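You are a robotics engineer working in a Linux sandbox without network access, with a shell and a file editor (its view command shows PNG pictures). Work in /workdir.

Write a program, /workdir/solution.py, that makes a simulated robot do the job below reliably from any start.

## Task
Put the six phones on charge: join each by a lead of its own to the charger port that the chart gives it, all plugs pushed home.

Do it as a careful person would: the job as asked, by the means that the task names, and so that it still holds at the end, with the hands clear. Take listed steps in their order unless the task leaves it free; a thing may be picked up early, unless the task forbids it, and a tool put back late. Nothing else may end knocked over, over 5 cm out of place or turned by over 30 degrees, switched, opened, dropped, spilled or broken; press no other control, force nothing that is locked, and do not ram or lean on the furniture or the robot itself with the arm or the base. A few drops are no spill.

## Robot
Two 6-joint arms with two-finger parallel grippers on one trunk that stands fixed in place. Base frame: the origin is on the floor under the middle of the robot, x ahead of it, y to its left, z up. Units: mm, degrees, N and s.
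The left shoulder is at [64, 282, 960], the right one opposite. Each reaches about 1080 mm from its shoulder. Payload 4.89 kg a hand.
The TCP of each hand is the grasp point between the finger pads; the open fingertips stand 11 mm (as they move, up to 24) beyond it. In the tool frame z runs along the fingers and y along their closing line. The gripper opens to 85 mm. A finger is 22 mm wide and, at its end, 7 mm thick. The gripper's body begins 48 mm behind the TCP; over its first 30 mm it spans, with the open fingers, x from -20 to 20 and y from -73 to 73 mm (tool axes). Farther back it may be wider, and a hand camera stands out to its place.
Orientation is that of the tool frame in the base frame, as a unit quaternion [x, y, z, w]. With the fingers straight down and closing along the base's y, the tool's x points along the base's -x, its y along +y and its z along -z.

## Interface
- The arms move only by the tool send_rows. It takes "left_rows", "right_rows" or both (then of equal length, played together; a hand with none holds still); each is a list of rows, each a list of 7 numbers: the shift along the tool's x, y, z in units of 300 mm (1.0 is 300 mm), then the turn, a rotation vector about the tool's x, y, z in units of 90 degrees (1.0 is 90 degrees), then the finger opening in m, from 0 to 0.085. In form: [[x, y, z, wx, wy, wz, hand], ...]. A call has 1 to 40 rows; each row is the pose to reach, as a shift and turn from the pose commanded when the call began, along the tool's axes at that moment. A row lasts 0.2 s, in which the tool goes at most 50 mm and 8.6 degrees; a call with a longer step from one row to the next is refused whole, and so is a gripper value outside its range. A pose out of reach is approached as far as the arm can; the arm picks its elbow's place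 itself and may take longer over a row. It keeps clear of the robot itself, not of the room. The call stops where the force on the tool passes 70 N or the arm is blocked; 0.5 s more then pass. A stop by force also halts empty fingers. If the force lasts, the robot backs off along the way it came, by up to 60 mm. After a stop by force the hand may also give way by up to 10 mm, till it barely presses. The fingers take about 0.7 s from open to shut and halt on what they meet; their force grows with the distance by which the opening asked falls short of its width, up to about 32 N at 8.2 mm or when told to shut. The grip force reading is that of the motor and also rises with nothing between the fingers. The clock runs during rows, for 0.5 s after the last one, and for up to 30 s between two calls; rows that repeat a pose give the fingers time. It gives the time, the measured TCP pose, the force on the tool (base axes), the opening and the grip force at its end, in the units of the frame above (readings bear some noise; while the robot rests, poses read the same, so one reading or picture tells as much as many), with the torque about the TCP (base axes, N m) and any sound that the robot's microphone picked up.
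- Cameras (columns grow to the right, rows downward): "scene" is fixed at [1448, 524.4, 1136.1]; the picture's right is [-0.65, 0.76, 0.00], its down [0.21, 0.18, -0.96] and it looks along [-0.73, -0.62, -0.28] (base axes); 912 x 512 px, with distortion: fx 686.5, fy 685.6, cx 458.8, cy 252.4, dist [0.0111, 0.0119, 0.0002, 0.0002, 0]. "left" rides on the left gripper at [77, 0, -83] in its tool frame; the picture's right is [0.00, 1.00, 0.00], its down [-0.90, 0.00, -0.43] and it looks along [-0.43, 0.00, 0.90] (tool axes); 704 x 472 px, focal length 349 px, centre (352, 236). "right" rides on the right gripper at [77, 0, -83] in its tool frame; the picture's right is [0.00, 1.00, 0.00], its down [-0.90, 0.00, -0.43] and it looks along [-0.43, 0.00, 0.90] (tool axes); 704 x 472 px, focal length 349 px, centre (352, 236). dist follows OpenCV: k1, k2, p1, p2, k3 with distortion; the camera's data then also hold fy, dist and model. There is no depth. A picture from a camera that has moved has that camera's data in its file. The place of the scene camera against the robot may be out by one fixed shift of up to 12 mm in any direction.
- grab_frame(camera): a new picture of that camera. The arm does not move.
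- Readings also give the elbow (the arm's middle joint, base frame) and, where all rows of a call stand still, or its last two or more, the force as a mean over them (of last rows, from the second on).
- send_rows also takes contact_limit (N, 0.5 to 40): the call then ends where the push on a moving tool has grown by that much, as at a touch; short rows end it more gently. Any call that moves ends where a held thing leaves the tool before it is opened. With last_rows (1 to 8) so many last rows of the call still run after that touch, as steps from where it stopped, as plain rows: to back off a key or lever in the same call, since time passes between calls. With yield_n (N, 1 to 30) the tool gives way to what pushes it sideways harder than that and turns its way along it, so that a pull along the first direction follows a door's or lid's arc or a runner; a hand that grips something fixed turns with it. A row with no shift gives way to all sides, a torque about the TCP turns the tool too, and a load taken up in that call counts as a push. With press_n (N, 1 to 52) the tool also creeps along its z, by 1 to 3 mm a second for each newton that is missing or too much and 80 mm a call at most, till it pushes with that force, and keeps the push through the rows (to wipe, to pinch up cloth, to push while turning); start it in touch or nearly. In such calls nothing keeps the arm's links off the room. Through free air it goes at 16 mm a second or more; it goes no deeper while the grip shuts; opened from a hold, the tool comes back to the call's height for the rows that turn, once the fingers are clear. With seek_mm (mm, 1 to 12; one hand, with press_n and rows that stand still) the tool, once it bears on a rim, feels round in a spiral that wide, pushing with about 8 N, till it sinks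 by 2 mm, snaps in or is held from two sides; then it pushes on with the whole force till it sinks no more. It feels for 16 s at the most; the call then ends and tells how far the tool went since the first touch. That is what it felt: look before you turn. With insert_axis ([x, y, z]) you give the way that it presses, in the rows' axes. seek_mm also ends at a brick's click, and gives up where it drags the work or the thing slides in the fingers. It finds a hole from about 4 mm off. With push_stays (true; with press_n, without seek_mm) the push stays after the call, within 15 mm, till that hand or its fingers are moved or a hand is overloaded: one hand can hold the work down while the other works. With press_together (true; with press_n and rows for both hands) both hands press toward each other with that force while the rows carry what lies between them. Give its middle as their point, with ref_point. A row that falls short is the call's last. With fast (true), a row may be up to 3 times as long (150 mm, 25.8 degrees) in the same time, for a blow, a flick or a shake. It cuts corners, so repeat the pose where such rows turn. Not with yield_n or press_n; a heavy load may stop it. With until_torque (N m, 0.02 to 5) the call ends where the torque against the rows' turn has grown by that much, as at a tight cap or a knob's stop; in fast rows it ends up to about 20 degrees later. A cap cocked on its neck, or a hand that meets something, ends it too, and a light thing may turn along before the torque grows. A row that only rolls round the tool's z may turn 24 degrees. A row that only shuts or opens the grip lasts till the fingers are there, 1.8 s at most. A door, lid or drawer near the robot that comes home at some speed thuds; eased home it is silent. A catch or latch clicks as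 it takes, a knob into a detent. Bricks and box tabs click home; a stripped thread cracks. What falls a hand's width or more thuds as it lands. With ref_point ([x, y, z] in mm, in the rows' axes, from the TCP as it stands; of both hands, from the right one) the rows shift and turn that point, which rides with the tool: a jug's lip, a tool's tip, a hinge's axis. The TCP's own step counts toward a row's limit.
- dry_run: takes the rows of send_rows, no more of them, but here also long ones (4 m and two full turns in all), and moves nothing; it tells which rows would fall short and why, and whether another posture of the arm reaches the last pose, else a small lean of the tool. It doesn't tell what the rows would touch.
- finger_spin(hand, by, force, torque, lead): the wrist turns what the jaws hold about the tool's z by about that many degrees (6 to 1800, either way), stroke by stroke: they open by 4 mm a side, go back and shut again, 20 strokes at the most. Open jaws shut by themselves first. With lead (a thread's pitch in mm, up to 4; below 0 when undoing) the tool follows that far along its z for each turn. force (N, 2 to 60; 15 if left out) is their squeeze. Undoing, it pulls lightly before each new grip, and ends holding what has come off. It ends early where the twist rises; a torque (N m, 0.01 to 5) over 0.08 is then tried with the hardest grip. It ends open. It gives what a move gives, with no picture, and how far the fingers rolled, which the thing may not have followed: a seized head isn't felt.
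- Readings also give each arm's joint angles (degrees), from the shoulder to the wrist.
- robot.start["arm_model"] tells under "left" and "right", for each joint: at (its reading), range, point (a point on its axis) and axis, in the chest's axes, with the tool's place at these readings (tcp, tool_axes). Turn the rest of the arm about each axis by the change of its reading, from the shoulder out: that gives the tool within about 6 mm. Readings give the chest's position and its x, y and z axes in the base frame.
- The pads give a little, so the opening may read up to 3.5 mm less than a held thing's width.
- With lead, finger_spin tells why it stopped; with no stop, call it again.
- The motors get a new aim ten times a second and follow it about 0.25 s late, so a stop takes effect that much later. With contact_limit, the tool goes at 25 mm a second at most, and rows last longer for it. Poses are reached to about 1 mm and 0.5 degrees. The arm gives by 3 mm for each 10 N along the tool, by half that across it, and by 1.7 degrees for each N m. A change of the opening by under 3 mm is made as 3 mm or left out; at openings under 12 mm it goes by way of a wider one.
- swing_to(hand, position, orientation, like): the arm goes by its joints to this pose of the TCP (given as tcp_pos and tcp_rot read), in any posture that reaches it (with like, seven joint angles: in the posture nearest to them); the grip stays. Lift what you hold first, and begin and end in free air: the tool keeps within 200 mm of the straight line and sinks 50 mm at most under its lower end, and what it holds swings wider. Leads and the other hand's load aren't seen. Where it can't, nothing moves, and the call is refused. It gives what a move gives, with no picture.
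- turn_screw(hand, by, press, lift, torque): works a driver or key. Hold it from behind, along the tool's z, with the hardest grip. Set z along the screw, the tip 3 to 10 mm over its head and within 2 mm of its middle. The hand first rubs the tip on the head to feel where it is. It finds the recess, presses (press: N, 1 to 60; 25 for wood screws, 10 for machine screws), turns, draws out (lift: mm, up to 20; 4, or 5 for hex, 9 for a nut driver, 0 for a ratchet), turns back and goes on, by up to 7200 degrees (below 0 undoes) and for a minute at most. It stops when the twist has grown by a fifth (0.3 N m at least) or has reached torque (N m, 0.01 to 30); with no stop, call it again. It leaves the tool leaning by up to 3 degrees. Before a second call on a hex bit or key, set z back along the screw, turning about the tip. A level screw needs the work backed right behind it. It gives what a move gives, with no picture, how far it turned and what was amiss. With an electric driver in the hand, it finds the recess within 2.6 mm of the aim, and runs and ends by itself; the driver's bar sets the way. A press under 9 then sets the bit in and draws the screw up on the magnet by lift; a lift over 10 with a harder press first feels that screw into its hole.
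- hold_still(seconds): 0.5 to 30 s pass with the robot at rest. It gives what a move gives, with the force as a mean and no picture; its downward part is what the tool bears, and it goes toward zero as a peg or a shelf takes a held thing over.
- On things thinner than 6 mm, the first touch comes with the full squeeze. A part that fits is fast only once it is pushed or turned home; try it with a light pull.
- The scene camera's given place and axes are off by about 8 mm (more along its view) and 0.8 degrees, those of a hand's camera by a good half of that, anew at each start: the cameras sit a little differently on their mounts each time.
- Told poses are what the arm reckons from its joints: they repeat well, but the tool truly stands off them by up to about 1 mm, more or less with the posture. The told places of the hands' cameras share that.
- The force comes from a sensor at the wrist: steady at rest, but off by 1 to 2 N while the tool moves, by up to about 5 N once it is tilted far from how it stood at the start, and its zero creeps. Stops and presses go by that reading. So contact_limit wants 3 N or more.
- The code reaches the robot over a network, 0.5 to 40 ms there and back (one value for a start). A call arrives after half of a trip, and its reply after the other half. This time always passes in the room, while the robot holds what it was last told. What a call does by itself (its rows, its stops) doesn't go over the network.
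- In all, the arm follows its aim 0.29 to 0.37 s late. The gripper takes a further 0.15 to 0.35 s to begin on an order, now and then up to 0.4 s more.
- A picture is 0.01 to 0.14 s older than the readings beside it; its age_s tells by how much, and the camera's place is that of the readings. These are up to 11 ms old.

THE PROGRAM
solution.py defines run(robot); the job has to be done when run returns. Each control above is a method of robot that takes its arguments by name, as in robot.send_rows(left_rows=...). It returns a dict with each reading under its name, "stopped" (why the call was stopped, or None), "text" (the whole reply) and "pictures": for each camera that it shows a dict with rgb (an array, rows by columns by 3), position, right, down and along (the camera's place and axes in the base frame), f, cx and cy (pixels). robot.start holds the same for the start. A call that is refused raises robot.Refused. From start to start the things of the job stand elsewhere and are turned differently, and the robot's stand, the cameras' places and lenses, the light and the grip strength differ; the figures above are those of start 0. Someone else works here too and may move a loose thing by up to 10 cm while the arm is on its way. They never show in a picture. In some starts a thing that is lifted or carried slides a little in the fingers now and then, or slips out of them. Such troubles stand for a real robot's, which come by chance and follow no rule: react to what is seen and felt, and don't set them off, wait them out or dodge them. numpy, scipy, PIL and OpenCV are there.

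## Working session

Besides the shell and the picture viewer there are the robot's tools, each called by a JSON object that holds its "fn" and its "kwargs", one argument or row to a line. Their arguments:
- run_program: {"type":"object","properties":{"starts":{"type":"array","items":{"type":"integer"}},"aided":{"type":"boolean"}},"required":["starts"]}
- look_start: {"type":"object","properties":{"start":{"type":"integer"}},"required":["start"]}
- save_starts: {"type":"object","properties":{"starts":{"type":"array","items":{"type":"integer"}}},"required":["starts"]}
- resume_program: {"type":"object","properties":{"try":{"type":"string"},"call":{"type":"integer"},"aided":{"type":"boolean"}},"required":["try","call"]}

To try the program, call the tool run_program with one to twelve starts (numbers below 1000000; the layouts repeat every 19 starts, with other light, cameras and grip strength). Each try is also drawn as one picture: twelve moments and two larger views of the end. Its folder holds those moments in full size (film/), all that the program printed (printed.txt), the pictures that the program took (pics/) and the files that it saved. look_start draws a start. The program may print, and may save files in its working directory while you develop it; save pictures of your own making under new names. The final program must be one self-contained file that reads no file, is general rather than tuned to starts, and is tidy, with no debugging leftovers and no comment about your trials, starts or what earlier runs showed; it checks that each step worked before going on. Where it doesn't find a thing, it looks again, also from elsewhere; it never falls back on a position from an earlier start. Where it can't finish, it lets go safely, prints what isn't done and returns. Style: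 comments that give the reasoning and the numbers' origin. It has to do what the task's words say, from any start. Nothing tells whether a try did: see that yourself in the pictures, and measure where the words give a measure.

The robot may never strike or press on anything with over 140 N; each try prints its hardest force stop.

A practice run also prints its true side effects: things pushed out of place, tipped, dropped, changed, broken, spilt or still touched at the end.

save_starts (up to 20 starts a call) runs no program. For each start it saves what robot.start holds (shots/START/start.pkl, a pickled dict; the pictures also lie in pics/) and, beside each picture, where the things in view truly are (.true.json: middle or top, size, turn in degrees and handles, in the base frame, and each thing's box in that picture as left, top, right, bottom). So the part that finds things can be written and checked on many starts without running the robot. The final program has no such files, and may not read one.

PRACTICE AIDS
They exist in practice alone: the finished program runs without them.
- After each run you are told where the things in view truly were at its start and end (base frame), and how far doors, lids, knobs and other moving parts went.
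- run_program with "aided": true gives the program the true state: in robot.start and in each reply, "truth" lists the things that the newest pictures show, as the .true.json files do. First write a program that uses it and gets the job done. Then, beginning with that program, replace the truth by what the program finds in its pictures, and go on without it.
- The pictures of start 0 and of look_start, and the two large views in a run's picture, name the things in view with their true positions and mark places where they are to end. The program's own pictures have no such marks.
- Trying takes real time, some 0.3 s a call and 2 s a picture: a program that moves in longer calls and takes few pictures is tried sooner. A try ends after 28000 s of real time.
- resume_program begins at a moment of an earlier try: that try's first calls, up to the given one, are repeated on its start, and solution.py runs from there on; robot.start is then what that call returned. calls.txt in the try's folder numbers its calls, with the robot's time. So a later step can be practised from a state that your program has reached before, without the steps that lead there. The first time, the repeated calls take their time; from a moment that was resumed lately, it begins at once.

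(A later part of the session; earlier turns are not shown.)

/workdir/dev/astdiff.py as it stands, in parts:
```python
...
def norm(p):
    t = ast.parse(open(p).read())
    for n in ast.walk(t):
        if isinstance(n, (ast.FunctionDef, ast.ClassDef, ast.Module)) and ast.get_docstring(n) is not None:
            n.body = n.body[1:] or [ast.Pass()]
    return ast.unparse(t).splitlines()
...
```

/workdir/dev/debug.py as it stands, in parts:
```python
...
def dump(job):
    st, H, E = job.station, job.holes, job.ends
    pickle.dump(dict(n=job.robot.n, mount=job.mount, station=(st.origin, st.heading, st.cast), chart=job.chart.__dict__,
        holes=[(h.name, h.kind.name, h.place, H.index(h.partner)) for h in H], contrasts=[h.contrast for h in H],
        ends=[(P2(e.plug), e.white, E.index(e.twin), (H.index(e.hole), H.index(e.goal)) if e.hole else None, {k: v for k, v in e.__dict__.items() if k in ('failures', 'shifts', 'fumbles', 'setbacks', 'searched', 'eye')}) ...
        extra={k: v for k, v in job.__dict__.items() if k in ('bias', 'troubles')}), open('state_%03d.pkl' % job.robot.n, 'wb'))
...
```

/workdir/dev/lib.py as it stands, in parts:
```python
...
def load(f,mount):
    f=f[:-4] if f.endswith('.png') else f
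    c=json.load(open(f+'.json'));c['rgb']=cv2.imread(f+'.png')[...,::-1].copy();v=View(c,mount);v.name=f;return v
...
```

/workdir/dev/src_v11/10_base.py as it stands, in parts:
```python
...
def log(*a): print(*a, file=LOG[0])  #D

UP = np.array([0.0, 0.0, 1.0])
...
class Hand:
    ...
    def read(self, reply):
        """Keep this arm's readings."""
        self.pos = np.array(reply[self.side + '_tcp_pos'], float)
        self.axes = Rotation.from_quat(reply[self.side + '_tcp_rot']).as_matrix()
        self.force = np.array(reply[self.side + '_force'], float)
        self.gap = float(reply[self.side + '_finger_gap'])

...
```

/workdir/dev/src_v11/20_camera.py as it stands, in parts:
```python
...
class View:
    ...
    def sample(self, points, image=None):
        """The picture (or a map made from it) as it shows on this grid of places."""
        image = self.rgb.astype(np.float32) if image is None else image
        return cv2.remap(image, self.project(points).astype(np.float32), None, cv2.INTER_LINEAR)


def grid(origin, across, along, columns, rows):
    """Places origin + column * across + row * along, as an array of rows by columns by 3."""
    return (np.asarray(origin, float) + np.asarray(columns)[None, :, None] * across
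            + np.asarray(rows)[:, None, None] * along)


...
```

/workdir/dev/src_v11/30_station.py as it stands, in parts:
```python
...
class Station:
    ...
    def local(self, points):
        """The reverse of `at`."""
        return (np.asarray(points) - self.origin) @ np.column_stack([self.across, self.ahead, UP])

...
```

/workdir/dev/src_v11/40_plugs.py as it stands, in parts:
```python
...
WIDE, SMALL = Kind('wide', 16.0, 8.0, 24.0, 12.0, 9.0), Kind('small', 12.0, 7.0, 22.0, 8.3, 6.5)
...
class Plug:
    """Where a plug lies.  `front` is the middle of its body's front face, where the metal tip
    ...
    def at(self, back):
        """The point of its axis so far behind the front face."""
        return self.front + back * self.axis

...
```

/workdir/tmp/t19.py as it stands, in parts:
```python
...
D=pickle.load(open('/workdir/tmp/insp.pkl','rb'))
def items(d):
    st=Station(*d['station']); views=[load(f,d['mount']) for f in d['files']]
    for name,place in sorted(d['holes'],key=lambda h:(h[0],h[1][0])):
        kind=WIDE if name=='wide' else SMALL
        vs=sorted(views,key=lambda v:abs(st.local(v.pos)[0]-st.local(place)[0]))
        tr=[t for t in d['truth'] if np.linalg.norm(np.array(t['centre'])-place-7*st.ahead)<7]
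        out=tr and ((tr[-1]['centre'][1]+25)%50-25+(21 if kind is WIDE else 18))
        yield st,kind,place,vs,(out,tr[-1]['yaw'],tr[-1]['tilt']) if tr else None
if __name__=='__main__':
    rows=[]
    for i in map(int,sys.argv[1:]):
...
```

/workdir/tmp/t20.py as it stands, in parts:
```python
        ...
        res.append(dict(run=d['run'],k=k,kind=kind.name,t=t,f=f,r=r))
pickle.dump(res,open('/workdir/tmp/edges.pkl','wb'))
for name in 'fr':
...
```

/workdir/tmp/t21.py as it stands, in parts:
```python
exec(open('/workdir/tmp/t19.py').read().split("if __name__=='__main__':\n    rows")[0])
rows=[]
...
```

View /workdir/tmp/m.png

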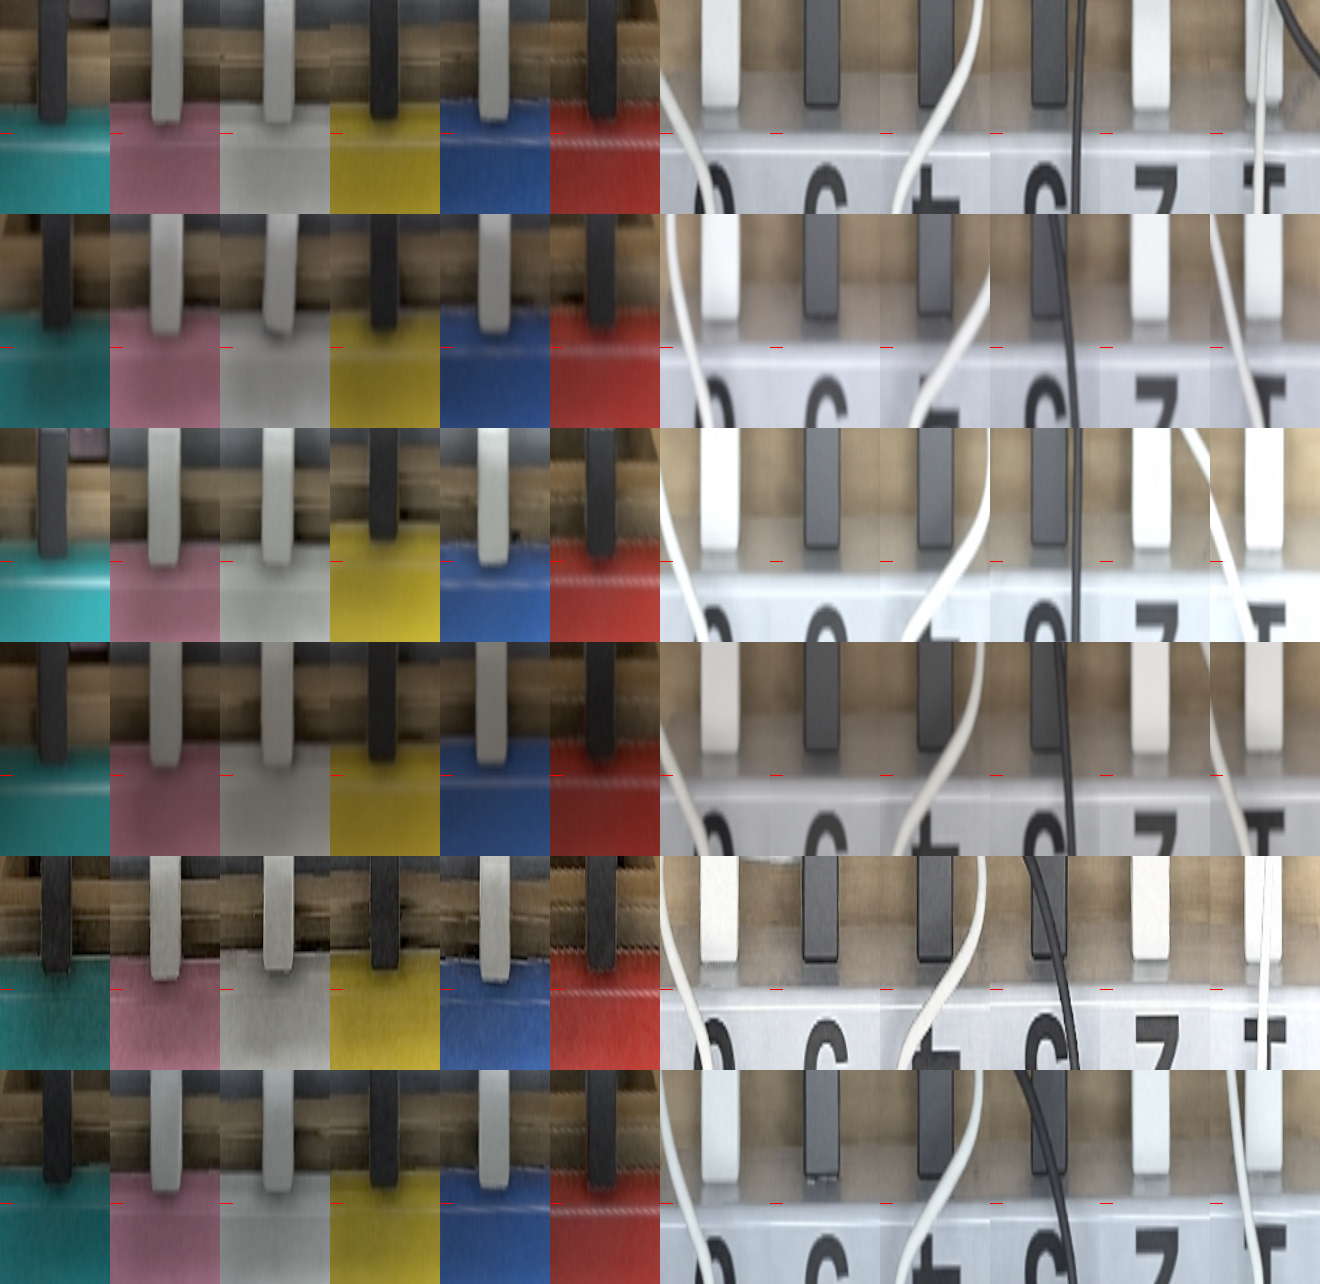

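```bash
cd /workdir && cat > tmp/t22.py <<'E'
exec(open('/workdir/tmp/t19.py').read().split("if __name__=='__main__':\n    rows")[0])
sh=np.arange(-4,6.01,.1)
def edge(image,view,st,origin,columns):
    rows=np.arange(sh[0]-.5,sh[-1]+.55,.1)
    s=view.sample(grid(origin,st.across,st.ahead,columns,rows),image)
    return np.median(s[10:]-s[:-10],1)[:len(sh)]
res=[]
for d in D:
    for k,(st,kind,place,vs,t) in enumerate(items(d)):
        for v in vs[:3]:
            if not hasattr(v,'im'): v.im=np.sqrt(v.rgb.astype(np.float32))
        top=place+kind.height/2*UP; w=kind.width/2
        cols=np.arange(-w+2,w-1.9,.5); sides=cols[abs(cols)>3]
        beside=np.arange(-22,22.1,.5); beside=beside[abs(beside)>w+4]
        ref=np.append(place[:2],st.table+(43.5 if kind is WIDE else 66))
        white=vs[0].sample(grid(top,st.across,st.ahead,cols,np.arange(4,18))).mean(2)
        res.append(dict(run=d['run'],k=k,kind=kind.name,t=t,bright=np.median(white),dx=[st.local(v.pos)[0]-st.local(place)[0] for v in vs[:3]],
            f=np.array([edge(v.im,v,st,top,cols) for v in vs[:3]]),
            r=np.array([edge(v.im,v,st,top+kind.length*st.ahead,sides) for v in vs[:3]]),
            h=np.array([edge(v.im,v,st,ref,beside) for v in vs[:3]])))
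pickle.dump(res,open('/workdir/tmp/edges.pkl','wb'))
E
python tmp/t22.py; cat > tmp/t23.py <<'E'
import pickle,numpy as np
np.set_printoptions(suppress=True,precision=2,linewidth=200)
res=pickle.load(open('/workdir/tmp/edges.pkl','rb')); sh=np.arange(-4,6.01,.1)
def peak(e):
    w=np.maximum(e-0.8*e.max(),0)*(abs(sh-sh[e.argmax()])<1); return (w@sh)/w.sum()
N=lambda a:np.linalg.norm(a,axis=-1)
B=np.array([x['bright'] for x in res]).reshape(-1,6); W=(B>(B.max(1,keepdims=True)+B.min(1,keepdims=True))/2.3).reshape(-1,12)
out={}
for name in 'frh':
    A=np.array([[peak(N(x[name][v])) for v in range(3)] for x in res]).reshape(-1,12,3); out[name]=A
for name in 'fr':
  for lab,A in (('v0',(out[name]-out['h'])[...,0]),('med',np.median(out[name]-out['h'],2))):
    for kind,sl in (('small',np.s_[:,:6]),('wide',np.s_[:,6:])):
        for w in (0,1):
            a=A[sl][W[sl]==w]; print(name,lab,kind,'bw'[w],len(a),np.percentile(a,[0,2,10,50,90,98,100]))
A=np.median(out['f']-out['h'],2)
for i in range(len(A)): print(res[12*i]['run'][4:].ljust(10),' '.join('%4.1f%s%s'%(A[i,k],'bw'[int(W[i,k])],' ' if not res[12*i+k]['t'] else '_.:!#'[int(res[12*i+k]['t'][0])]) for k in range(12)))
E
python tmp/t23.py
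```

```text
f v0 small b 132 [-8.83 -7.65 -3.08  0.79  1.19  1.29  1.48]
f v0 small w 132 [-4.87  0.16  0.54  0.93  1.37  1.59  1.61]
f v0 wide b 132 [-3.75 -3.71 -3.58  0.12  1.26  3.5   3.59]
f v0 wide w 132 [0.41 0.43 0.48 0.6  0.86 3.91 3.94]
f med small b 132 [-9.72 -3.11 -2.57  0.84  1.24  1.38  4.51]
f med small w 132 [-0.11  0.45  0.67  1.09  1.44  1.58  1.83]
f med wide b 132 [-3.76 -3.74 -3.64  0.07  0.44  1.92  3.25]
f med wide w 132 [0.39 0.44 0.49 0.6  0.76 1.07 3.  ]
r v0 small b 132 [-7.2  -7.05 -1.68 -0.24  2.54  2.69  3.05]
r v0 small w 132 [-2.86  0.39  1.1   2.63  2.94  3.05  3.16]
r v0 wide b 132 [-1.1  -1.04 -0.96 -0.72  1.92  3.61  3.89]
r v0 wide w 132 [-2.99 -0.29  0.02  0.53  1.5   3.76  4.36]
r med small b 132 [-6.92 -1.63 -0.97 -0.04  2.32  2.68  2.89]
r med small w 132 [-0.31  0.25  0.42  0.8   2.43  3.02  3.57]
r med wide b 132 [-1.08 -1.03 -0.95 -0.53  0.51  2.07  3.29]
r med wide w 132 [-2.99 -0.01  0.09  0.38  0.65  1.52  2.25]
start190    0.8b   1.1w_  1.5w_  1.0b_  1.0w_ -2.5b_  0.5w_  0.1b   0.0b_  0.7b.  0.6w.  0.5w_
start193    1.1b   1.1w_  1.3w_  1.3b_  0.7w_ -0.4b_  0.6w_ -3.7b   0.3b_ -3.7b.  0.6w.  0.6w_
start193    1.2b   0.9w_  1.4w_  1.4b_  1.1w_ -0.8b_  0.5w_ -3.7b  -3.8b_ -3.7b.  0.5w_  0.6w_
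start198    0.2b   1.1w_  1.2w_  1.2b_  0.8w_ -2.5b_  0.5w_ -3.7b   0.0b_  0.6b.  0.5w.  0.4w_
start202    1.1b   1.0w_  1.3w_  1.4b_  1.0w_ -3.1b_  0.8w_  0.3b   0.3b_  0.3b_  0.8w.  0.7w_
start206    0.0b   0.9w_  1.3w_  1.0b_  0.9w_ -2.4b_  0.5w_ -3.5b  -3.7b_ -3.7b_  0.5w_  0.4w_
start207    0.1b   1.1w_  1.3b_  1.1b_  0.8w_ -0.1w_  0.8w_  0.2b   0.1b_  0.7w_ -3.1b.  0.5w.
start210    1.1b   1.2w_  1.4w_  1.2b_  0.7w_ -1.9b_  0.8w_  0.3b   0.2b_  0.2b.  0.7w.  0.6w.
start211    0.8b   0.9w_  1.2w_  1.0b_  0.6w_ -1.4b_  0.6w_ -3.2b  -3.1b_ -3.0b_  0.5w.  0.6w_
start212    0.4b   1.2w_  1.3w_  1.1b_  0.9w_ -2.5b_  2.7w_  0.3b   1.1b_  0.3b_  0.5w.  0.5w_
start213    0.8b   1.1w_  1.3w_  1.1b_  0.7w_ -9.7b_  0.7w_  0.3b   0.2b_  0.3b_  0.6w_  0.6w_
start214   -0.3b   1.2w_  1.5w_  1.1b_  1.0w_ -2.4b_  0.8w_  0.2b   0.3b_  0.3b_  0.7w.  0.8w_
start215   -0.1b   1.1w_  1.2w_  1.2b_  0.7w_ -3.2b_  0.7w_ -3.7b   0.1b_ -3.7b_  0.5w_  0.7w.
start218    0.1b   1.2w_  1.4w_  1.2b_  0.8w_ -2.7b_  0.6w_  0.2b   0.3b_  0.3b_  0.6w.  0.6w_
start219    0.9b   0.8w_  1.8w_  1.3b_  0.1w_ -0.8b_  0.7w. -3.4b  -3.4b. -3.5b_  0.6w.  0.8w.
start219    0.8b   0.8w_  1.3w_  4.5b_  1.1w_ -0.6b_  0.7w. -3.3b  -3.4b. -3.3b_  0.6w.  0.7w.
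start219   -0.7b   0.7w_  1.3w_  1.3b_  1.1w_ -0.3b_  0.6w. -3.5b  -3.5b. -3.4b_  0.5w_  0.7w.
start220   -0.0b   1.0w_  1.4w_  1.2b_  1.0w_ -2.3b_  0.6w_  0.8b  -3.4b_ -3.4b_  0.6w.  0.6w_
start221    1.1b   1.0w_  1.1w_  1.2b_  0.5w_ -0.6b_  0.6w_ -3.6b  -3.6b_ -3.6b_  0.5w.  0.6w.
start223    0.1b   1.2w_  1.5w_  1.3b_  0.9w_ -0.4b_  0.6w_ -3.7b  -3.7b_ -3.6b_  0.6w.  0.6w_
start224    1.1b   1.1w_  1.4w_  1.2b_  0.9w_ -2.4b_  0.8w_  0.3b   0.2b_  0.2b_  0.7w_  0.8w_
start224   -1.4b   1.1w_  1.4w_  1.2b_  1.1w_ -3.1b_  0.9w_  0.4b   0.2b_  0.2b_  0.7w_  0.8w_
start16     0.1b   1.1w_  1.4w_  1.0b_  0.6w_ -2.6b_  0.5w_  0.3b   0.3b_ -3.3b_  0.6w_  0.5w_
start5     -0.1b   1.0w_  1.4w_  1.0b_  0.8w_ -1.8b_  0.6w_  0.1b   0.1b_  0.1b_  0.5w_  0.5w_
start5      0.0b   1.1w_  1.6w_  1.0b_  0.8w_ -2.5b_  0.6w_  0.5b   1.2b_ -3.7b_  0.4w_  0.5w_
start5      0.1b   1.1w_  1.4w_  1.1b_  0.8w_ -2.6b_  0.5w_  1.2b   1.1b_  1.1b_  0.6w_  0.5w_
start8      1.1b   1.0w_  1.4w_  1.1b_  0.4w_ -2.0b_  0.7w_ -3.0b  -3.1b_ -3.0b.  3.0w!  0.7w_
start8      1.4b   1.0w_  1.5w_  1.2b_  0.9w_ -2.0b_  0.6w_ -3.1b  -3.1b_ -3.0b.  0.7w_  0.6w_
start236    1.1b   1.0w_  1.4w_  1.1b_  0.5w_ -2.8b_  0.6w_  1.3b   0.3b_  0.2b_  0.5w.  0.5w_
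start238    0.1b   1.1w_  1.4w_  1.1b_  0.9w_ -3.1b_  0.7w_ -0.1b   3.3b_ -0.3b_  0.9w.  0.6w_
start245    0.8b   1.1w_  1.2b_  1.2b_  1.2w_  0.7w_  0.6w_ -3.5b   0.1b_  0.5w_ -3.5b_  0.5w_
start247    0.8b   1.0w_  1.3w_  1.2b_  0.8w_ -2.4b_  0.6w_ -3.0b  -3.1b_ -3.1b_  0.6w.  0.5w_
start3000   0.1b   0.9w   1.3b   1.4b   1.1w   0.6w   0.7w  -3.4b  -3.5b   0.6w  -3.5b   0.5w 
start3001   1.0b   1.1w   1.4w   1.2b   1.0w  -3.0b   0.7w  -0.0b   0.1b   0.3b   0.6w   0.6w 
start3002   1.0b   1.2w   1.4w   1.2b   1.0w  -3.1b   0.6w   0.2b   0.2b  -3.5b   0.6w   1.3w 
start3003   1.1b   1.1w   1.4w   1.3b   0.9w  -3.1b   0.6w   0.2b   0.2b   0.3b   0.7w   0.7w 
start3004   1.1b   1.1w   1.2w   1.2b   1.0w  -0.7b   0.9w   0.2b   2.8b   0.2b   0.6w   0.6w 
start3005   0.0b   1.1w   1.2w   1.1b   0.6w  -1.8b   0.5w   0.1b   0.2b  -3.3b   0.4w   0.5w 
start3006   1.3b   1.3w   1.6w   1.0b   0.8w  -2.6b   0.8w   0.4b   0.1b   3.1b   0.7w   0.6w 
start3007   0.1b   1.1w   1.6w   1.1b   0.9w  -3.0b   0.7w   0.2b   0.3b   0.2b   0.6w   0.6w 
start3008   1.2b   0.8w   1.1w   1.2b   0.6w  -0.6b   0.5w   0.0b   0.1b   0.2b   0.4w   0.4w 
start3009   1.0b   1.1w   1.3w   1.2b   0.8w  -2.1b   0.7w  -3.1b  -3.3b  -3.1b   0.7w   0.6w 
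start3010   0.2b   0.9w   1.6w   1.1b   0.5w  -1.5b   0.5w  -3.6b  -3.6b  -3.6b   0.6w   0.5w 
start3011   1.0b   1.0w   1.5w   1.2b   0.6w  -2.5b   0.6w  -3.2b  -3.3b  -3.2b   0.7w   0.7w 
```

```bash
cd /workdir && cat > tmp/t22.py <<'E'
exec(open('/workdir/tmp/t19.py').read().split("if __name__=='__main__':\n    rows")[0])
sh=np.arange(-4,6.01,.1)
def edge(image,view,st,origin,columns):
    rows=np.arange(sh[0]-.5,sh[-1]+.55,.1)
    s=view.sample(grid(origin,st.across,st.ahead,columns,rows),image)
    return np.median(s[10:]-s[:-10],1)[:len(sh)]
res=[]
for d in D:
    for k,(st,kind,place,vs,t) in enumerate(items(d)):
        for v in vs[:3]:
            if not hasattr(v,'im'):
                c=v.rgb.astype(np.float32); v.im=np.sqrt(c); v.bw=np.dstack([-np.log(c.max(2)+10),np.log(c.min(2)+10),np.log(c.mean(2)+10),c.mean(2)/100])
        top=place+kind.height/2*UP; w=kind.width/2
        cols=np.arange(-w+2,w-1.9,.5); sides=cols[abs(cols)>3]
        beside=np.arange(-22,22.1,.5); beside=beside[abs(beside)>w+4]
        ref=np.append(place[:2],st.table+(43.5 if kind is WIDE else 66))
        white=vs[0].sample(grid(top,st.across,st.ahead,cols,np.arange(4,18))).mean(2)
        res.append(dict(run=d['run'],k=k,kind=kind.name,t=t,bright=np.median(white),dx=[st.local(v.pos)[0]-st.local(place)[0] for v in vs[:3]],
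            f=np.array([edge(v.bw,v,st,top,cols) for v in vs[:3]]),
            r=np.array([-edge(v.bw,v,st,place-(kind.height/2-1)*UP+kind.length*st.ahead,sides) for v in vs[:3]]),
            h=np.array([edge(v.im,v,st,ref,beside) for v in vs[:3]])))
pickle.dump(res,open('/workdir/tmp/edges.pkl','wb'))
E
python tmp/t22.py; cat > tmp/t23.py <<'E'
import pickle,numpy as np,sys
np.set_printoptions(suppress=True,precision=2,linewidth=200)
res=pickle.load(open('/workdir/tmp/edges.pkl','rb')); sh=np.arange(-4,6.01,.1)
def peak(e):
    w=np.maximum(e-e.max()+0.2*abs(e.max()),0)*(abs(sh-sh[e.argmax()])<1)+1e-12; return (w@sh)/w.sum()
N=lambda a:np.linalg.norm(a,axis=-1)
B=np.array([x['bright'] for x in res]).reshape(-1,6); W=(B>(B.max(1,keepdims=True)+B.min(1,keepdims=True))/2.3).reshape(-1,12)
for x,w in zip(res,W.ravel()): x['w']=int(w)
H=np.array([[peak(N(x['h'][v])) for v in range(3)] for x in res]).reshape(-1,12,3)
def measure(fn):
    """edges aligned on the reference, summed over the views"""
    return np.array([peak(sum(np.interp(sh+h[v],sh,fn(x,v),0,0) for v in range(3))) for x,h in zip(res,H.reshape(-1,3))]).reshape(-1,12)
M={'f':lambda x,v:x['f'][v,:,x['w']],'r':lambda x,v:x['r'][v,:,x['w']],
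   'fm':lambda x,v:x['f'][v,:,2]*(2*x['w']-1),'rm':lambda x,v:x['r'][v,:,2]*(2*x['w']-1),
   'fl':lambda x,v:x['f'][v,:,3]*(2*x['w']-1),'rl':lambda x,v:x['r'][v,:,3]*(2*x['w']-1)}
M['fr']=lambda x,v:M['f'](x,v)+M['r'](x,v)
if __name__=='__main__':
  for name,fn in M.items():
    A=measure(fn)
    for kind,sl in (('small',np.s_[:,:6]),('wide',np.s_[:,6:])):
        for w in (0,1):
            a=A[sl][W[sl]==w]; print(name,kind,'bw'[w],np.percentile(a,[0,2,10,50,90,98,100]))
  for name in sys.argv[1:]:
    A=measure(M[name])
    for i in range(len(A)): print(res[12*i]['run'][4:].ljust(10),' '.join('%4.1f%s%s'%(A[i,k],'bw'[int(W[i,k])],' ' if not res[12*i+k]['t'] else '_.:!#'[int(res[12*i+k]['t'][0])]) for k in range(12)))
E
python tmp/t23.py
```

```text
f small b [-0.75 -0.51 -0.03  1.05  1.35  1.99  4.77]
f small w [-0.08  0.41  0.59  1.03  1.4   1.57  1.77]
f wide b [-3.76 -3.69 -3.4   0.16  0.28  0.75  3.38]
f wide w [0.37 0.4  0.47 0.58 0.73 0.97 2.91]
r small b [-3.96 -2.35 -1.57 -0.22  3.18  5.27  5.83]
r small w [-3.07 -0.51 -0.22 -0.    0.23  0.32  0.72]
r wide b [-0.89 -0.87 -0.77 -0.57 -0.34  2.31  2.7 ]
r wide w [-1.15 -0.49 -0.19 -0.08  0.07  0.85  1.72]
fm small b [-2.49 -2.07 -1.68  0.91  1.26  1.55  4.65]
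fm small w [0.02 0.53 0.68 1.08 1.41 1.56 1.77]
fm wide b [-3.69 -3.58 -3.33  0.17  0.29  0.75  3.39]
fm wide w [0.37 0.4  0.47 0.58 0.72 0.96 2.9 ]
rm small b [-4.   -3.97 -1.6  -0.18  4.04  5.43  5.86]
rm small w [-1.69 -0.54 -0.21 -0.02  0.22  0.33  0.72]
rm wide b [-2.93 -0.84 -0.75 -0.55 -0.34  2.32  2.72]
rm wide w [-1.19 -0.83 -0.36 -0.14  0.06  0.83  1.59]
fl small b [-2.67 -2.49 -2.06 -0.83  1.12  1.62  2.11]
fl small w [0.17 0.44 0.68 1.16 1.45 1.59 1.85]
fl wide b [-3.8  -3.77 -3.72 -3.28  0.12  0.2   0.27]
fl wide w [0.42 0.47 0.51 0.63 0.79 1.08 3.07]
rl small b [-4.   -3.97 -1.03  0.09  4.98  5.51  5.91]
rl small w [-3.11 -2.38 -0.34 -0.06  0.19  0.29  0.62]
rl wide b [-2.92 -0.76 -0.65 -0.47 -0.29  2.36  2.73]
rl wide w [-1.42 -1.37 -1.26 -0.6  -0.09  0.82  1.36]
fr small b [-1.81 -1.63 -0.41  0.93  1.32  1.91  4.63]
fr small w [-0.2   0.19  0.47  0.94  1.35  1.56  1.77]
fr wide b [-0.6  -0.43 -0.33 -0.09  0.12  1.42  3.06]
fr wide w [0.11 0.14 0.19 0.3  0.44 0.98 2.89]
```

```bash
cd /workdir && cat > tmp/t24.py <<'E'
exec(open('/workdir/tmp/t23.py').read().split("if __name__")[0])
A=measure(M['fr']); A=A-np.repeat(np.median(A.reshape(-1,6),1),6).reshape(-1,12)
for i in range(len(A)): print(res[12*i]['run'][4:].ljust(10),' '.join('%4.1f%s%s'%(A[i,k],'bw'[int(W[i,k])],'*' if A[i,k]>.7 else ' ' if not res[12*i+k]['t'] else '_.:!#'[int(res[12*i+k]['t'][0])]) for k in range(12)))
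E
python tmp/t24.py; python tmp/t19.py 14 15 16 29 24 25
```

```text
start190   -0.5b   0.1w_  0.5w_  0.0b_ -0.0w_ -0.2b_  0.0w_ -0.2b  -0.4b_  0.4b.  0.1w. -0.0w_
start193    0.1b  -0.1w_  0.3w_  0.4b_ -0.5w_ -0.9b_  0.3w_ -0.3b  -0.2b_ -0.2b.  0.6w.  0.2w_
start193    0.2b  -0.4w_  0.3w_  0.7b* -0.2w_ -0.9b_  0.2w_ -0.3b  -0.3b_ -0.2b.  0.4w_  0.2w_
start198   -0.1b   0.1w_  0.3w_  0.1b_ -0.3w_ -0.5b_  0.0w_ -0.1b  -0.3b_  0.5b.  0.1w. -0.0w_
start202    0.1b  -0.0w_  0.3w_  0.0b_ -0.1w_ -1.7b_  0.2w_ -0.2b  -0.3b_ -0.1b_  0.8w*  0.1w_
start206   -0.9b  -0.0w_  0.5w_  0.4b_  0.0w_ -0.7b_  0.2w_ -0.1b  -0.1b_ -0.2b_  0.2w_  0.1w_
start207   -0.3b   0.2w_  0.6b_  0.3b_ -0.2w_ -1.0w_  0.2w_ -0.2b  -0.2b_  0.2w_ -0.2b.  0.2w.
start210    0.1b  -0.0w_  0.4w_  0.0b_ -0.4w_ -1.0b_  0.2w_ -0.1b  -0.2b_ -0.4b.  0.2w.  0.1w.
start211    0.1b  -0.4w_ -0.1w_  0.3b_ -0.3w_  0.5b_  0.3w_ -0.2b  -0.3b_ -0.2b_  0.2w.  0.3w_
start212   -0.4b   0.2w_  0.4w_  0.1b_ -0.1w_ -0.9b_  2.5w* -0.1b  -0.4b_ -0.1b_  0.3w.  0.1w_
start213   -0.5b   0.2w_  0.5w_  0.3b_ -0.2w_ -0.9b_  0.2w_ -0.2b  -0.3b_ -0.2b_  0.2w_  0.2w_
start214   -0.8b   0.1w_  0.4w_  0.1b_ -0.1w_ -0.1b_  0.1w_ -0.2b  -0.1b_ -0.1b_  0.1w.  0.1w_
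start215   -0.7b   0.2w_  0.4w_  0.7b_ -0.2w_ -1.3b_  0.2w_ -0.1b  -0.1b_ -0.2b_  0.1w_  0.2w.
start218   -0.6b   0.2w_  0.5w_  0.3b_ -0.2w_ -1.1b_  0.1w_ -0.1b  -0.1b_ -0.1b_  0.2w.  0.1w_
start219    0.5b  -0.3w_  1.0w*  0.3b_ -0.5w_ -1.6b_  0.2w. -0.5b  -0.1b. -0.6b_  0.3w.  0.1w.
start219   -0.2b  -0.5w_  0.4w_  3.9b*  0.2w_ -0.6b_  0.0w. -0.6b  -0.0b. -0.7b_  0.2w.  0.0w.
start219   -1.2b  -0.4w_  0.2w_  1.0b*  0.3w_ -0.2b_  0.2w. -0.6b  -0.1b. -0.6b_  0.2w_  0.1w.
start220   -0.3b   0.0w_  0.4w_  0.3b_ -0.0w_ -0.7b_  0.2w_  0.0b  -0.3b_ -0.3b_  0.2w. -0.0w_
start221   -0.0b  -0.4w_  0.0w_  0.3b_ -0.9w_  0.9b*  0.2w_ -0.4b  -0.4b_ -0.1b_  0.2w.  0.1w.
start223   -0.2b   0.1w_  0.5w_  0.5b_ -0.1w_ -0.4b_  0.3w_ -0.2b  -0.3b_ -0.2b_  0.4w.  0.2w_
start224   -0.6b   0.1w_  0.5w_  0.4b_ -0.1w_ -1.0b_  0.2w_ -0.2b  -0.5b_ -0.2b_  0.3w_  0.2w_
start224   -0.8b   0.1w_  0.3w_  0.2b_ -0.1w_ -1.1b_  0.2w_ -0.1b  -0.3b_ -0.3b_  0.2w_  0.1w_
start16    -0.1b   0.1w_  0.4w_  0.1b_ -0.5w_ -2.4b_  0.3w_ -0.2b  -0.2b_ -0.3b_  0.3w_  0.2w_
start5     -0.9b   0.2w_  0.5w_  0.2b_ -0.2w_ -2.5b_  0.2w_ -0.1b  -0.1b_ -0.1b_  0.2w_  0.1w_
start5     -0.6b   0.3w_  0.9w* -0.0b_  0.0w_ -0.6b_  0.2w_ -0.1b  -0.3b_ -0.1b_  0.2w_  0.1w_
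start5     -2.7b   0.1w_  0.5w_  0.2b_ -0.2w_ -0.1b_  0.2w_ -0.1b  -0.4b_ -0.1b_  0.3w_  0.1w_
start8      0.7b   0.3w_  0.9w* -0.8b_ -0.3w_ -2.1b_  0.3w_ -0.3b  -0.4b_ -0.3b.  2.9w*  0.3w_
start8     -1.0b  -0.0w_  0.5w_  0.9b*  0.0w_ -2.0b_  0.2w_ -0.2b  -0.3b_ -0.2b.  0.5w_  0.2w_
start236    0.4b  -0.2w_  0.4w_  0.2b_ -0.2w_ -2.4b_  0.4w_ -0.1b  -0.3b_ -0.2b_  0.3w.  0.1w_
start238   -0.7b   0.1w_  0.4w_  0.2b_ -0.1w_ -0.6b_  0.0w_ -0.3b   2.8b* -0.4b_  0.3w. -0.0w_
start245    0.0b  -0.0w_  0.2b_  0.2b_ -0.0w_ -0.9w_  0.1w_ -0.2b  -0.2b_  0.1w_ -0.1b_  0.1w_
start247    0.2b  -0.2w_  0.2w_  0.3b_ -0.2w_ -0.4b_  0.2w_ -0.4b  -0.2b_ -0.1b_  0.2w.  0.1w_
start3000  -0.1b  -0.2w   0.4b   0.3b   0.0w  -0.0w   0.3w  -0.3b  -0.3b   0.3w  -0.3b   0.3w 
start3001   0.1b  -0.2w   0.2w   0.1b  -0.2w  -0.1b   0.2w  -0.1b  -0.3b  -0.1b   0.4w   0.1w 
start3002   0.1b  -0.1w   0.3w   0.2b  -0.2w  -1.6b   0.2w  -0.2b  -0.2b  -0.2b   0.3w   1.0w*
start3003   0.1b  -0.1w   0.3w   0.2b  -0.5w  -1.6b   0.1w  -0.2b  -0.0b  -0.2b   0.2w   0.0w 
start3004   0.0b  -0.2w  -0.0w   0.2b  -0.3w   0.7b*  0.2w  -0.1b   2.4b* -0.8b   0.0w  -0.0w 
start3005  -0.1b   0.1w   0.3w  -0.1b  -0.6w   0.3b   0.1w  -0.2b  -0.1b  -0.1b   0.1w   0.1w 
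start3006   0.2b   0.1w   0.5w  -0.1b  -0.4w  -1.1b   0.1w  -0.2b  -0.4b   2.6b*  0.1w  -0.1w 
start3007  -1.0b   0.1w   0.6w   0.3b  -0.1w  -2.4b   0.3w  -0.1b  -0.2b  -0.2b   0.2w   0.1w 
start3008   0.3b  -0.5w  -0.2w   0.2b  -0.7w   0.8b*  0.4w  -0.2b  -0.3b  -0.2b   0.3w   0.2w 
start3009   0.0b  -0.0w   0.1w   0.2b  -0.2w  -0.4b   0.2w  -0.3b  -0.5b  -0.2b   0.3w   0.2w 
start3010  -0.0b   0.0w   0.8w*  0.1b  -0.5w  -1.1b   0.2w  -0.4b  -0.4b  -0.1b   0.3w   0.1w 
start3011   0.1b  -0.1w   0.4w   0.1b  -0.7w  -0.8b   0.2w  -0.3b  -0.2b  -0.1b   0.3w   0.1w 
038_start219
038_start219
038_start219
041_start238
039_start5
039_start5
```

View /workdir/tmp/m.png

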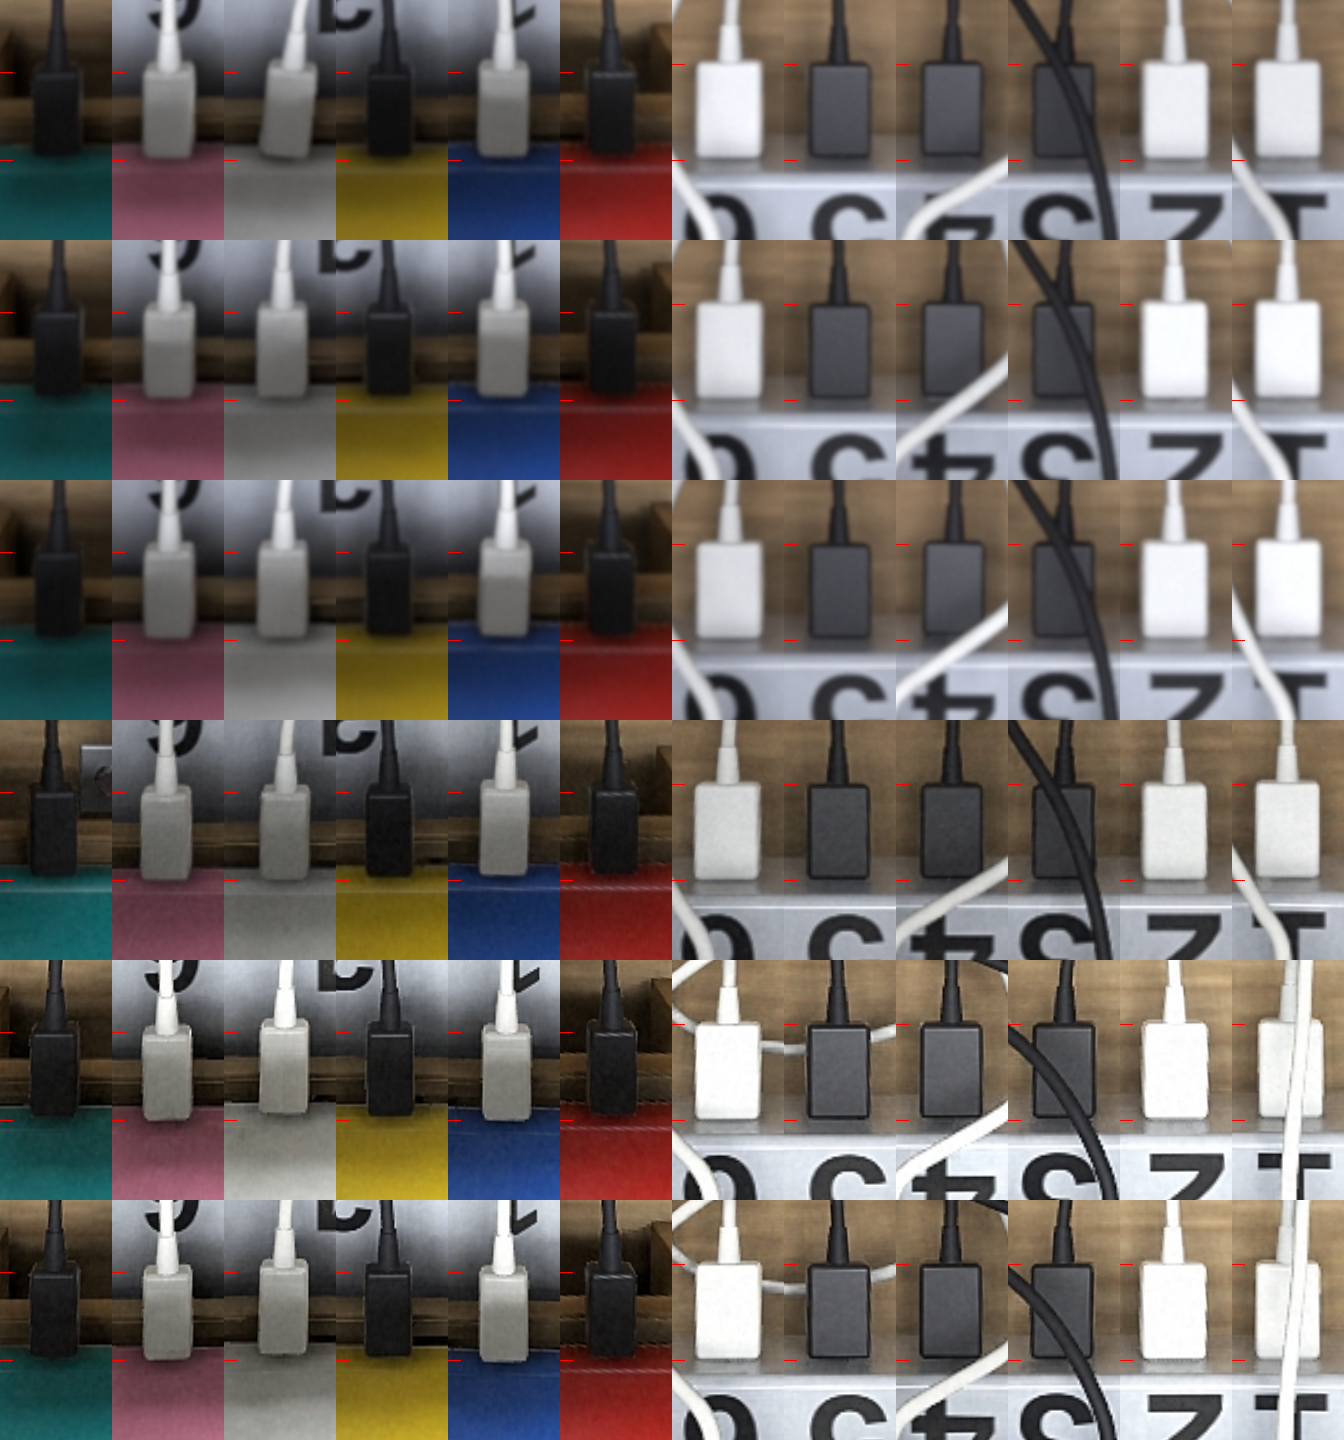

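```bash
cd /workdir && cat >> src/40_plugs.py <<'E'


def stands_out(plug, views, station):
    """How far a plug in a hole stands out, give or take a constant for its kind.

    The camera's place is only good to 1 mm, so the ends of the body are measured against an edge
    right beside it: the top one of the charger's face, or the lower one of the phone's end.
    """
    kind, shifts = plug.kind, np.arange(-4, 6, 0.1)
    flank, foot = kind.width / 2, (1 - kind.height / 2) * UP
    columns = np.arange(-22, 22.1, 0.5)
    edge = np.append(plug.front[:2], station.table + (43.5 if kind is WIDE else 66.0))

    def steps(view, image, origin, inner, outer, span):
        """By how much the image changes over this span, in most of the columns between the two
        distances from the axis, so that a cable across them does not count."""
        chosen = columns[(abs(columns) >= inner) & (abs(columns) <= outer)]
        behind, before = (
            view.sample(grid(origin, station.across, station.ahead, chosen, shifts + side), image)
            for side in (-span / 2, span / 2))
        return np.median(before - behind, 1)

    def peak(strength):
        near = abs(shifts - shifts[strength.argmax()]) < 1.5
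        return np.average(shifts, weights=near * (strength - 0.8 * strength.max()).clip(1e-9))

    body = beside = 0
    for view in views:
        rgb = view.rgb.astype(np.float32)
        # White is brighter than its background in every colour, and black is darker.
        own = np.log(rgb.min(2) + 10) if plug.white else -np.log(rgb.max(2) + 10)
        body += (steps(view, own, plug.front + kind.height / 2 * UP, 0, flank - 2, 1)
                 - steps(view, own, plug.at(kind.length) + foot, 3.5, flank - 2, 1))
        beside += np.linalg.norm(steps(view, np.sqrt(rgb), edge, flank + 4, 22, SPAN), axis=1)
    return peak(body) - peak(beside)
E
cat > tmp/t25.py <<'E'
exec(open('/workdir/tmp/t19.py').read().split("if __name__=='__main__':\n    rows")[0])
res=pickle.load(open('/workdir/tmp/edges.pkl','rb'))
B=np.array([x['bright'] for x in res]).reshape(-1,6); W=(B>(B.max(1,keepdims=True)+B.min(1,keepdims=True))/2.3).reshape(-1,12)
from multiprocessing import Pool
cv2.setNumThreads(1)
def one(i): return [stands_out(Plug(kind,place,st.heading,W[i,k],1.0),vs[:3],st) for k,(st,kind,place,vs,t) in enumerate(items(D[i]))]
for SPAN in eval(sys.argv[1]):
    with Pool(4) as p: A0=np.array(p.map(one,range(len(D))))
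    A=A0-np.repeat(np.median(A0.reshape(-1,6),1),6).reshape(-1,12)
    for kind,sl in (('small',np.s_[:,:6]),('wide',np.s_[:,6:])):
        for w in (0,1):
            a=A[sl][W[sl]==w]; print(SPAN,kind,'bw'[w],'rel',np.sort(a)[[0,3,13,66,-13,-6,-5,-4,-3,-2,-1]]*10,'abs',np.percentile(A0[sl][W[sl]==w],[3,50,97])*10)
if len(sys.argv)>2:
  for i in range(len(A)): print(res[12*i]['run'][4:].ljust(10),' '.join('%4.1f%s%s'%(A[i,k],'bw'[int(W[i,k])],'*' if A[i,k]>.65 else ' ' if not res[12*i+k]['t'] else '_.:!#'[int(res[12*i+k]['t'][0])]) for k in range(12)))
E
python tmp/t25.py "[1,2,3,4]"
```

```text
1 small b rel [-81.3 -66.1  -7.7   0.7   5.3   7.1   9.4  10.4  11.5  16.   50. ] abs [-5.1 11.1 20.3]
1 small w rel [-9.9 -8.1 -6.2 -0.6  3.9  5.5  6.2  6.3  7.3  8.4 71.8] abs [ 1.4  9.  14.6]
1 wide b rel [-6.6 -5.6 -3.9 -2.2 -1.1 -0.7 -0.6 -0.3 -0.   4.3  4.4] abs [-4.1 -1.3  1.4]
1 wide w rel [-0.4  0.2  1.   2.   3.3  3.7  3.7  4.9  9.7  9.9 29. ] abs [1.6 3.1 5. ]
2 small b rel [-75.5 -16.5 -12.3   1.1   6.1  36.5  39.1  41.   42.   44.8  47.1] abs [-4.5 13.  51.4]
2 small w rel [-23.3  -8.4  -6.1  -1.3   7.   18.3  18.9  23.3  41.2  43.4  71.8] abs [ 2.4 10.1 21.4]
2 wide b rel [-6.7 -5.9 -4.1 -2.4 -0.9 -0.6 -0.6 -0.3 -0.2  4.4  4.4] abs [-2.5  0.8  3.7]
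2 wide w rel [-0.3  0.2  0.9  2.   3.4  4.   4.1  4.6  9.9  9.9 28.8] abs [3.2 5.3 7.6]
3 small b rel [-73.9 -26.9 -20.7   0.6  27.1  34.9  35.   37.9  38.5  39.   40. ] abs [-10.2  17.5  54.6]
3 small w rel [-32.8 -18.8  -9.6  -1.2  10.   20.   25.5  29.3  30.7  37.5  71.1] abs [ 4.1 15.  48.9]
3 wide b rel [-6.6 -5.6 -4.4 -2.2 -0.7  0.   0.1  0.3  0.5  3.9  5.6] abs [ 0.7  6.  10.1]
3 wide w rel [-0.9 -0.3  0.7  2.   3.6  4.3  4.4  5.1  7.4 10.3 29.3] abs [ 6.3  9.8 14.3]
4 small b rel [-44.2 -39.6 -14.    0.4  20.7  27.3  27.6  28.1  29.6  31.4  31.6] abs [-13.9  24.   54.6]
4 small w rel [-46.4 -18.7 -13.6  -0.5  13.6  23.7  24.7  27.3  35.7  40.2  72.3] abs [ 6.6 23.7 50.5]
4 wide b rel [-6.2 -5.  -3.7 -2.  -0.4  0.4  0.4  0.5  0.5  2.6  4.4] abs [1.1 5.3 9.2]
4 wide w rel [-0.5 -0.2  0.2  1.7  3.   3.3  3.4  3.6  5.7  9.4 29.6] abs [ 6.1  8.9 11.4]
```

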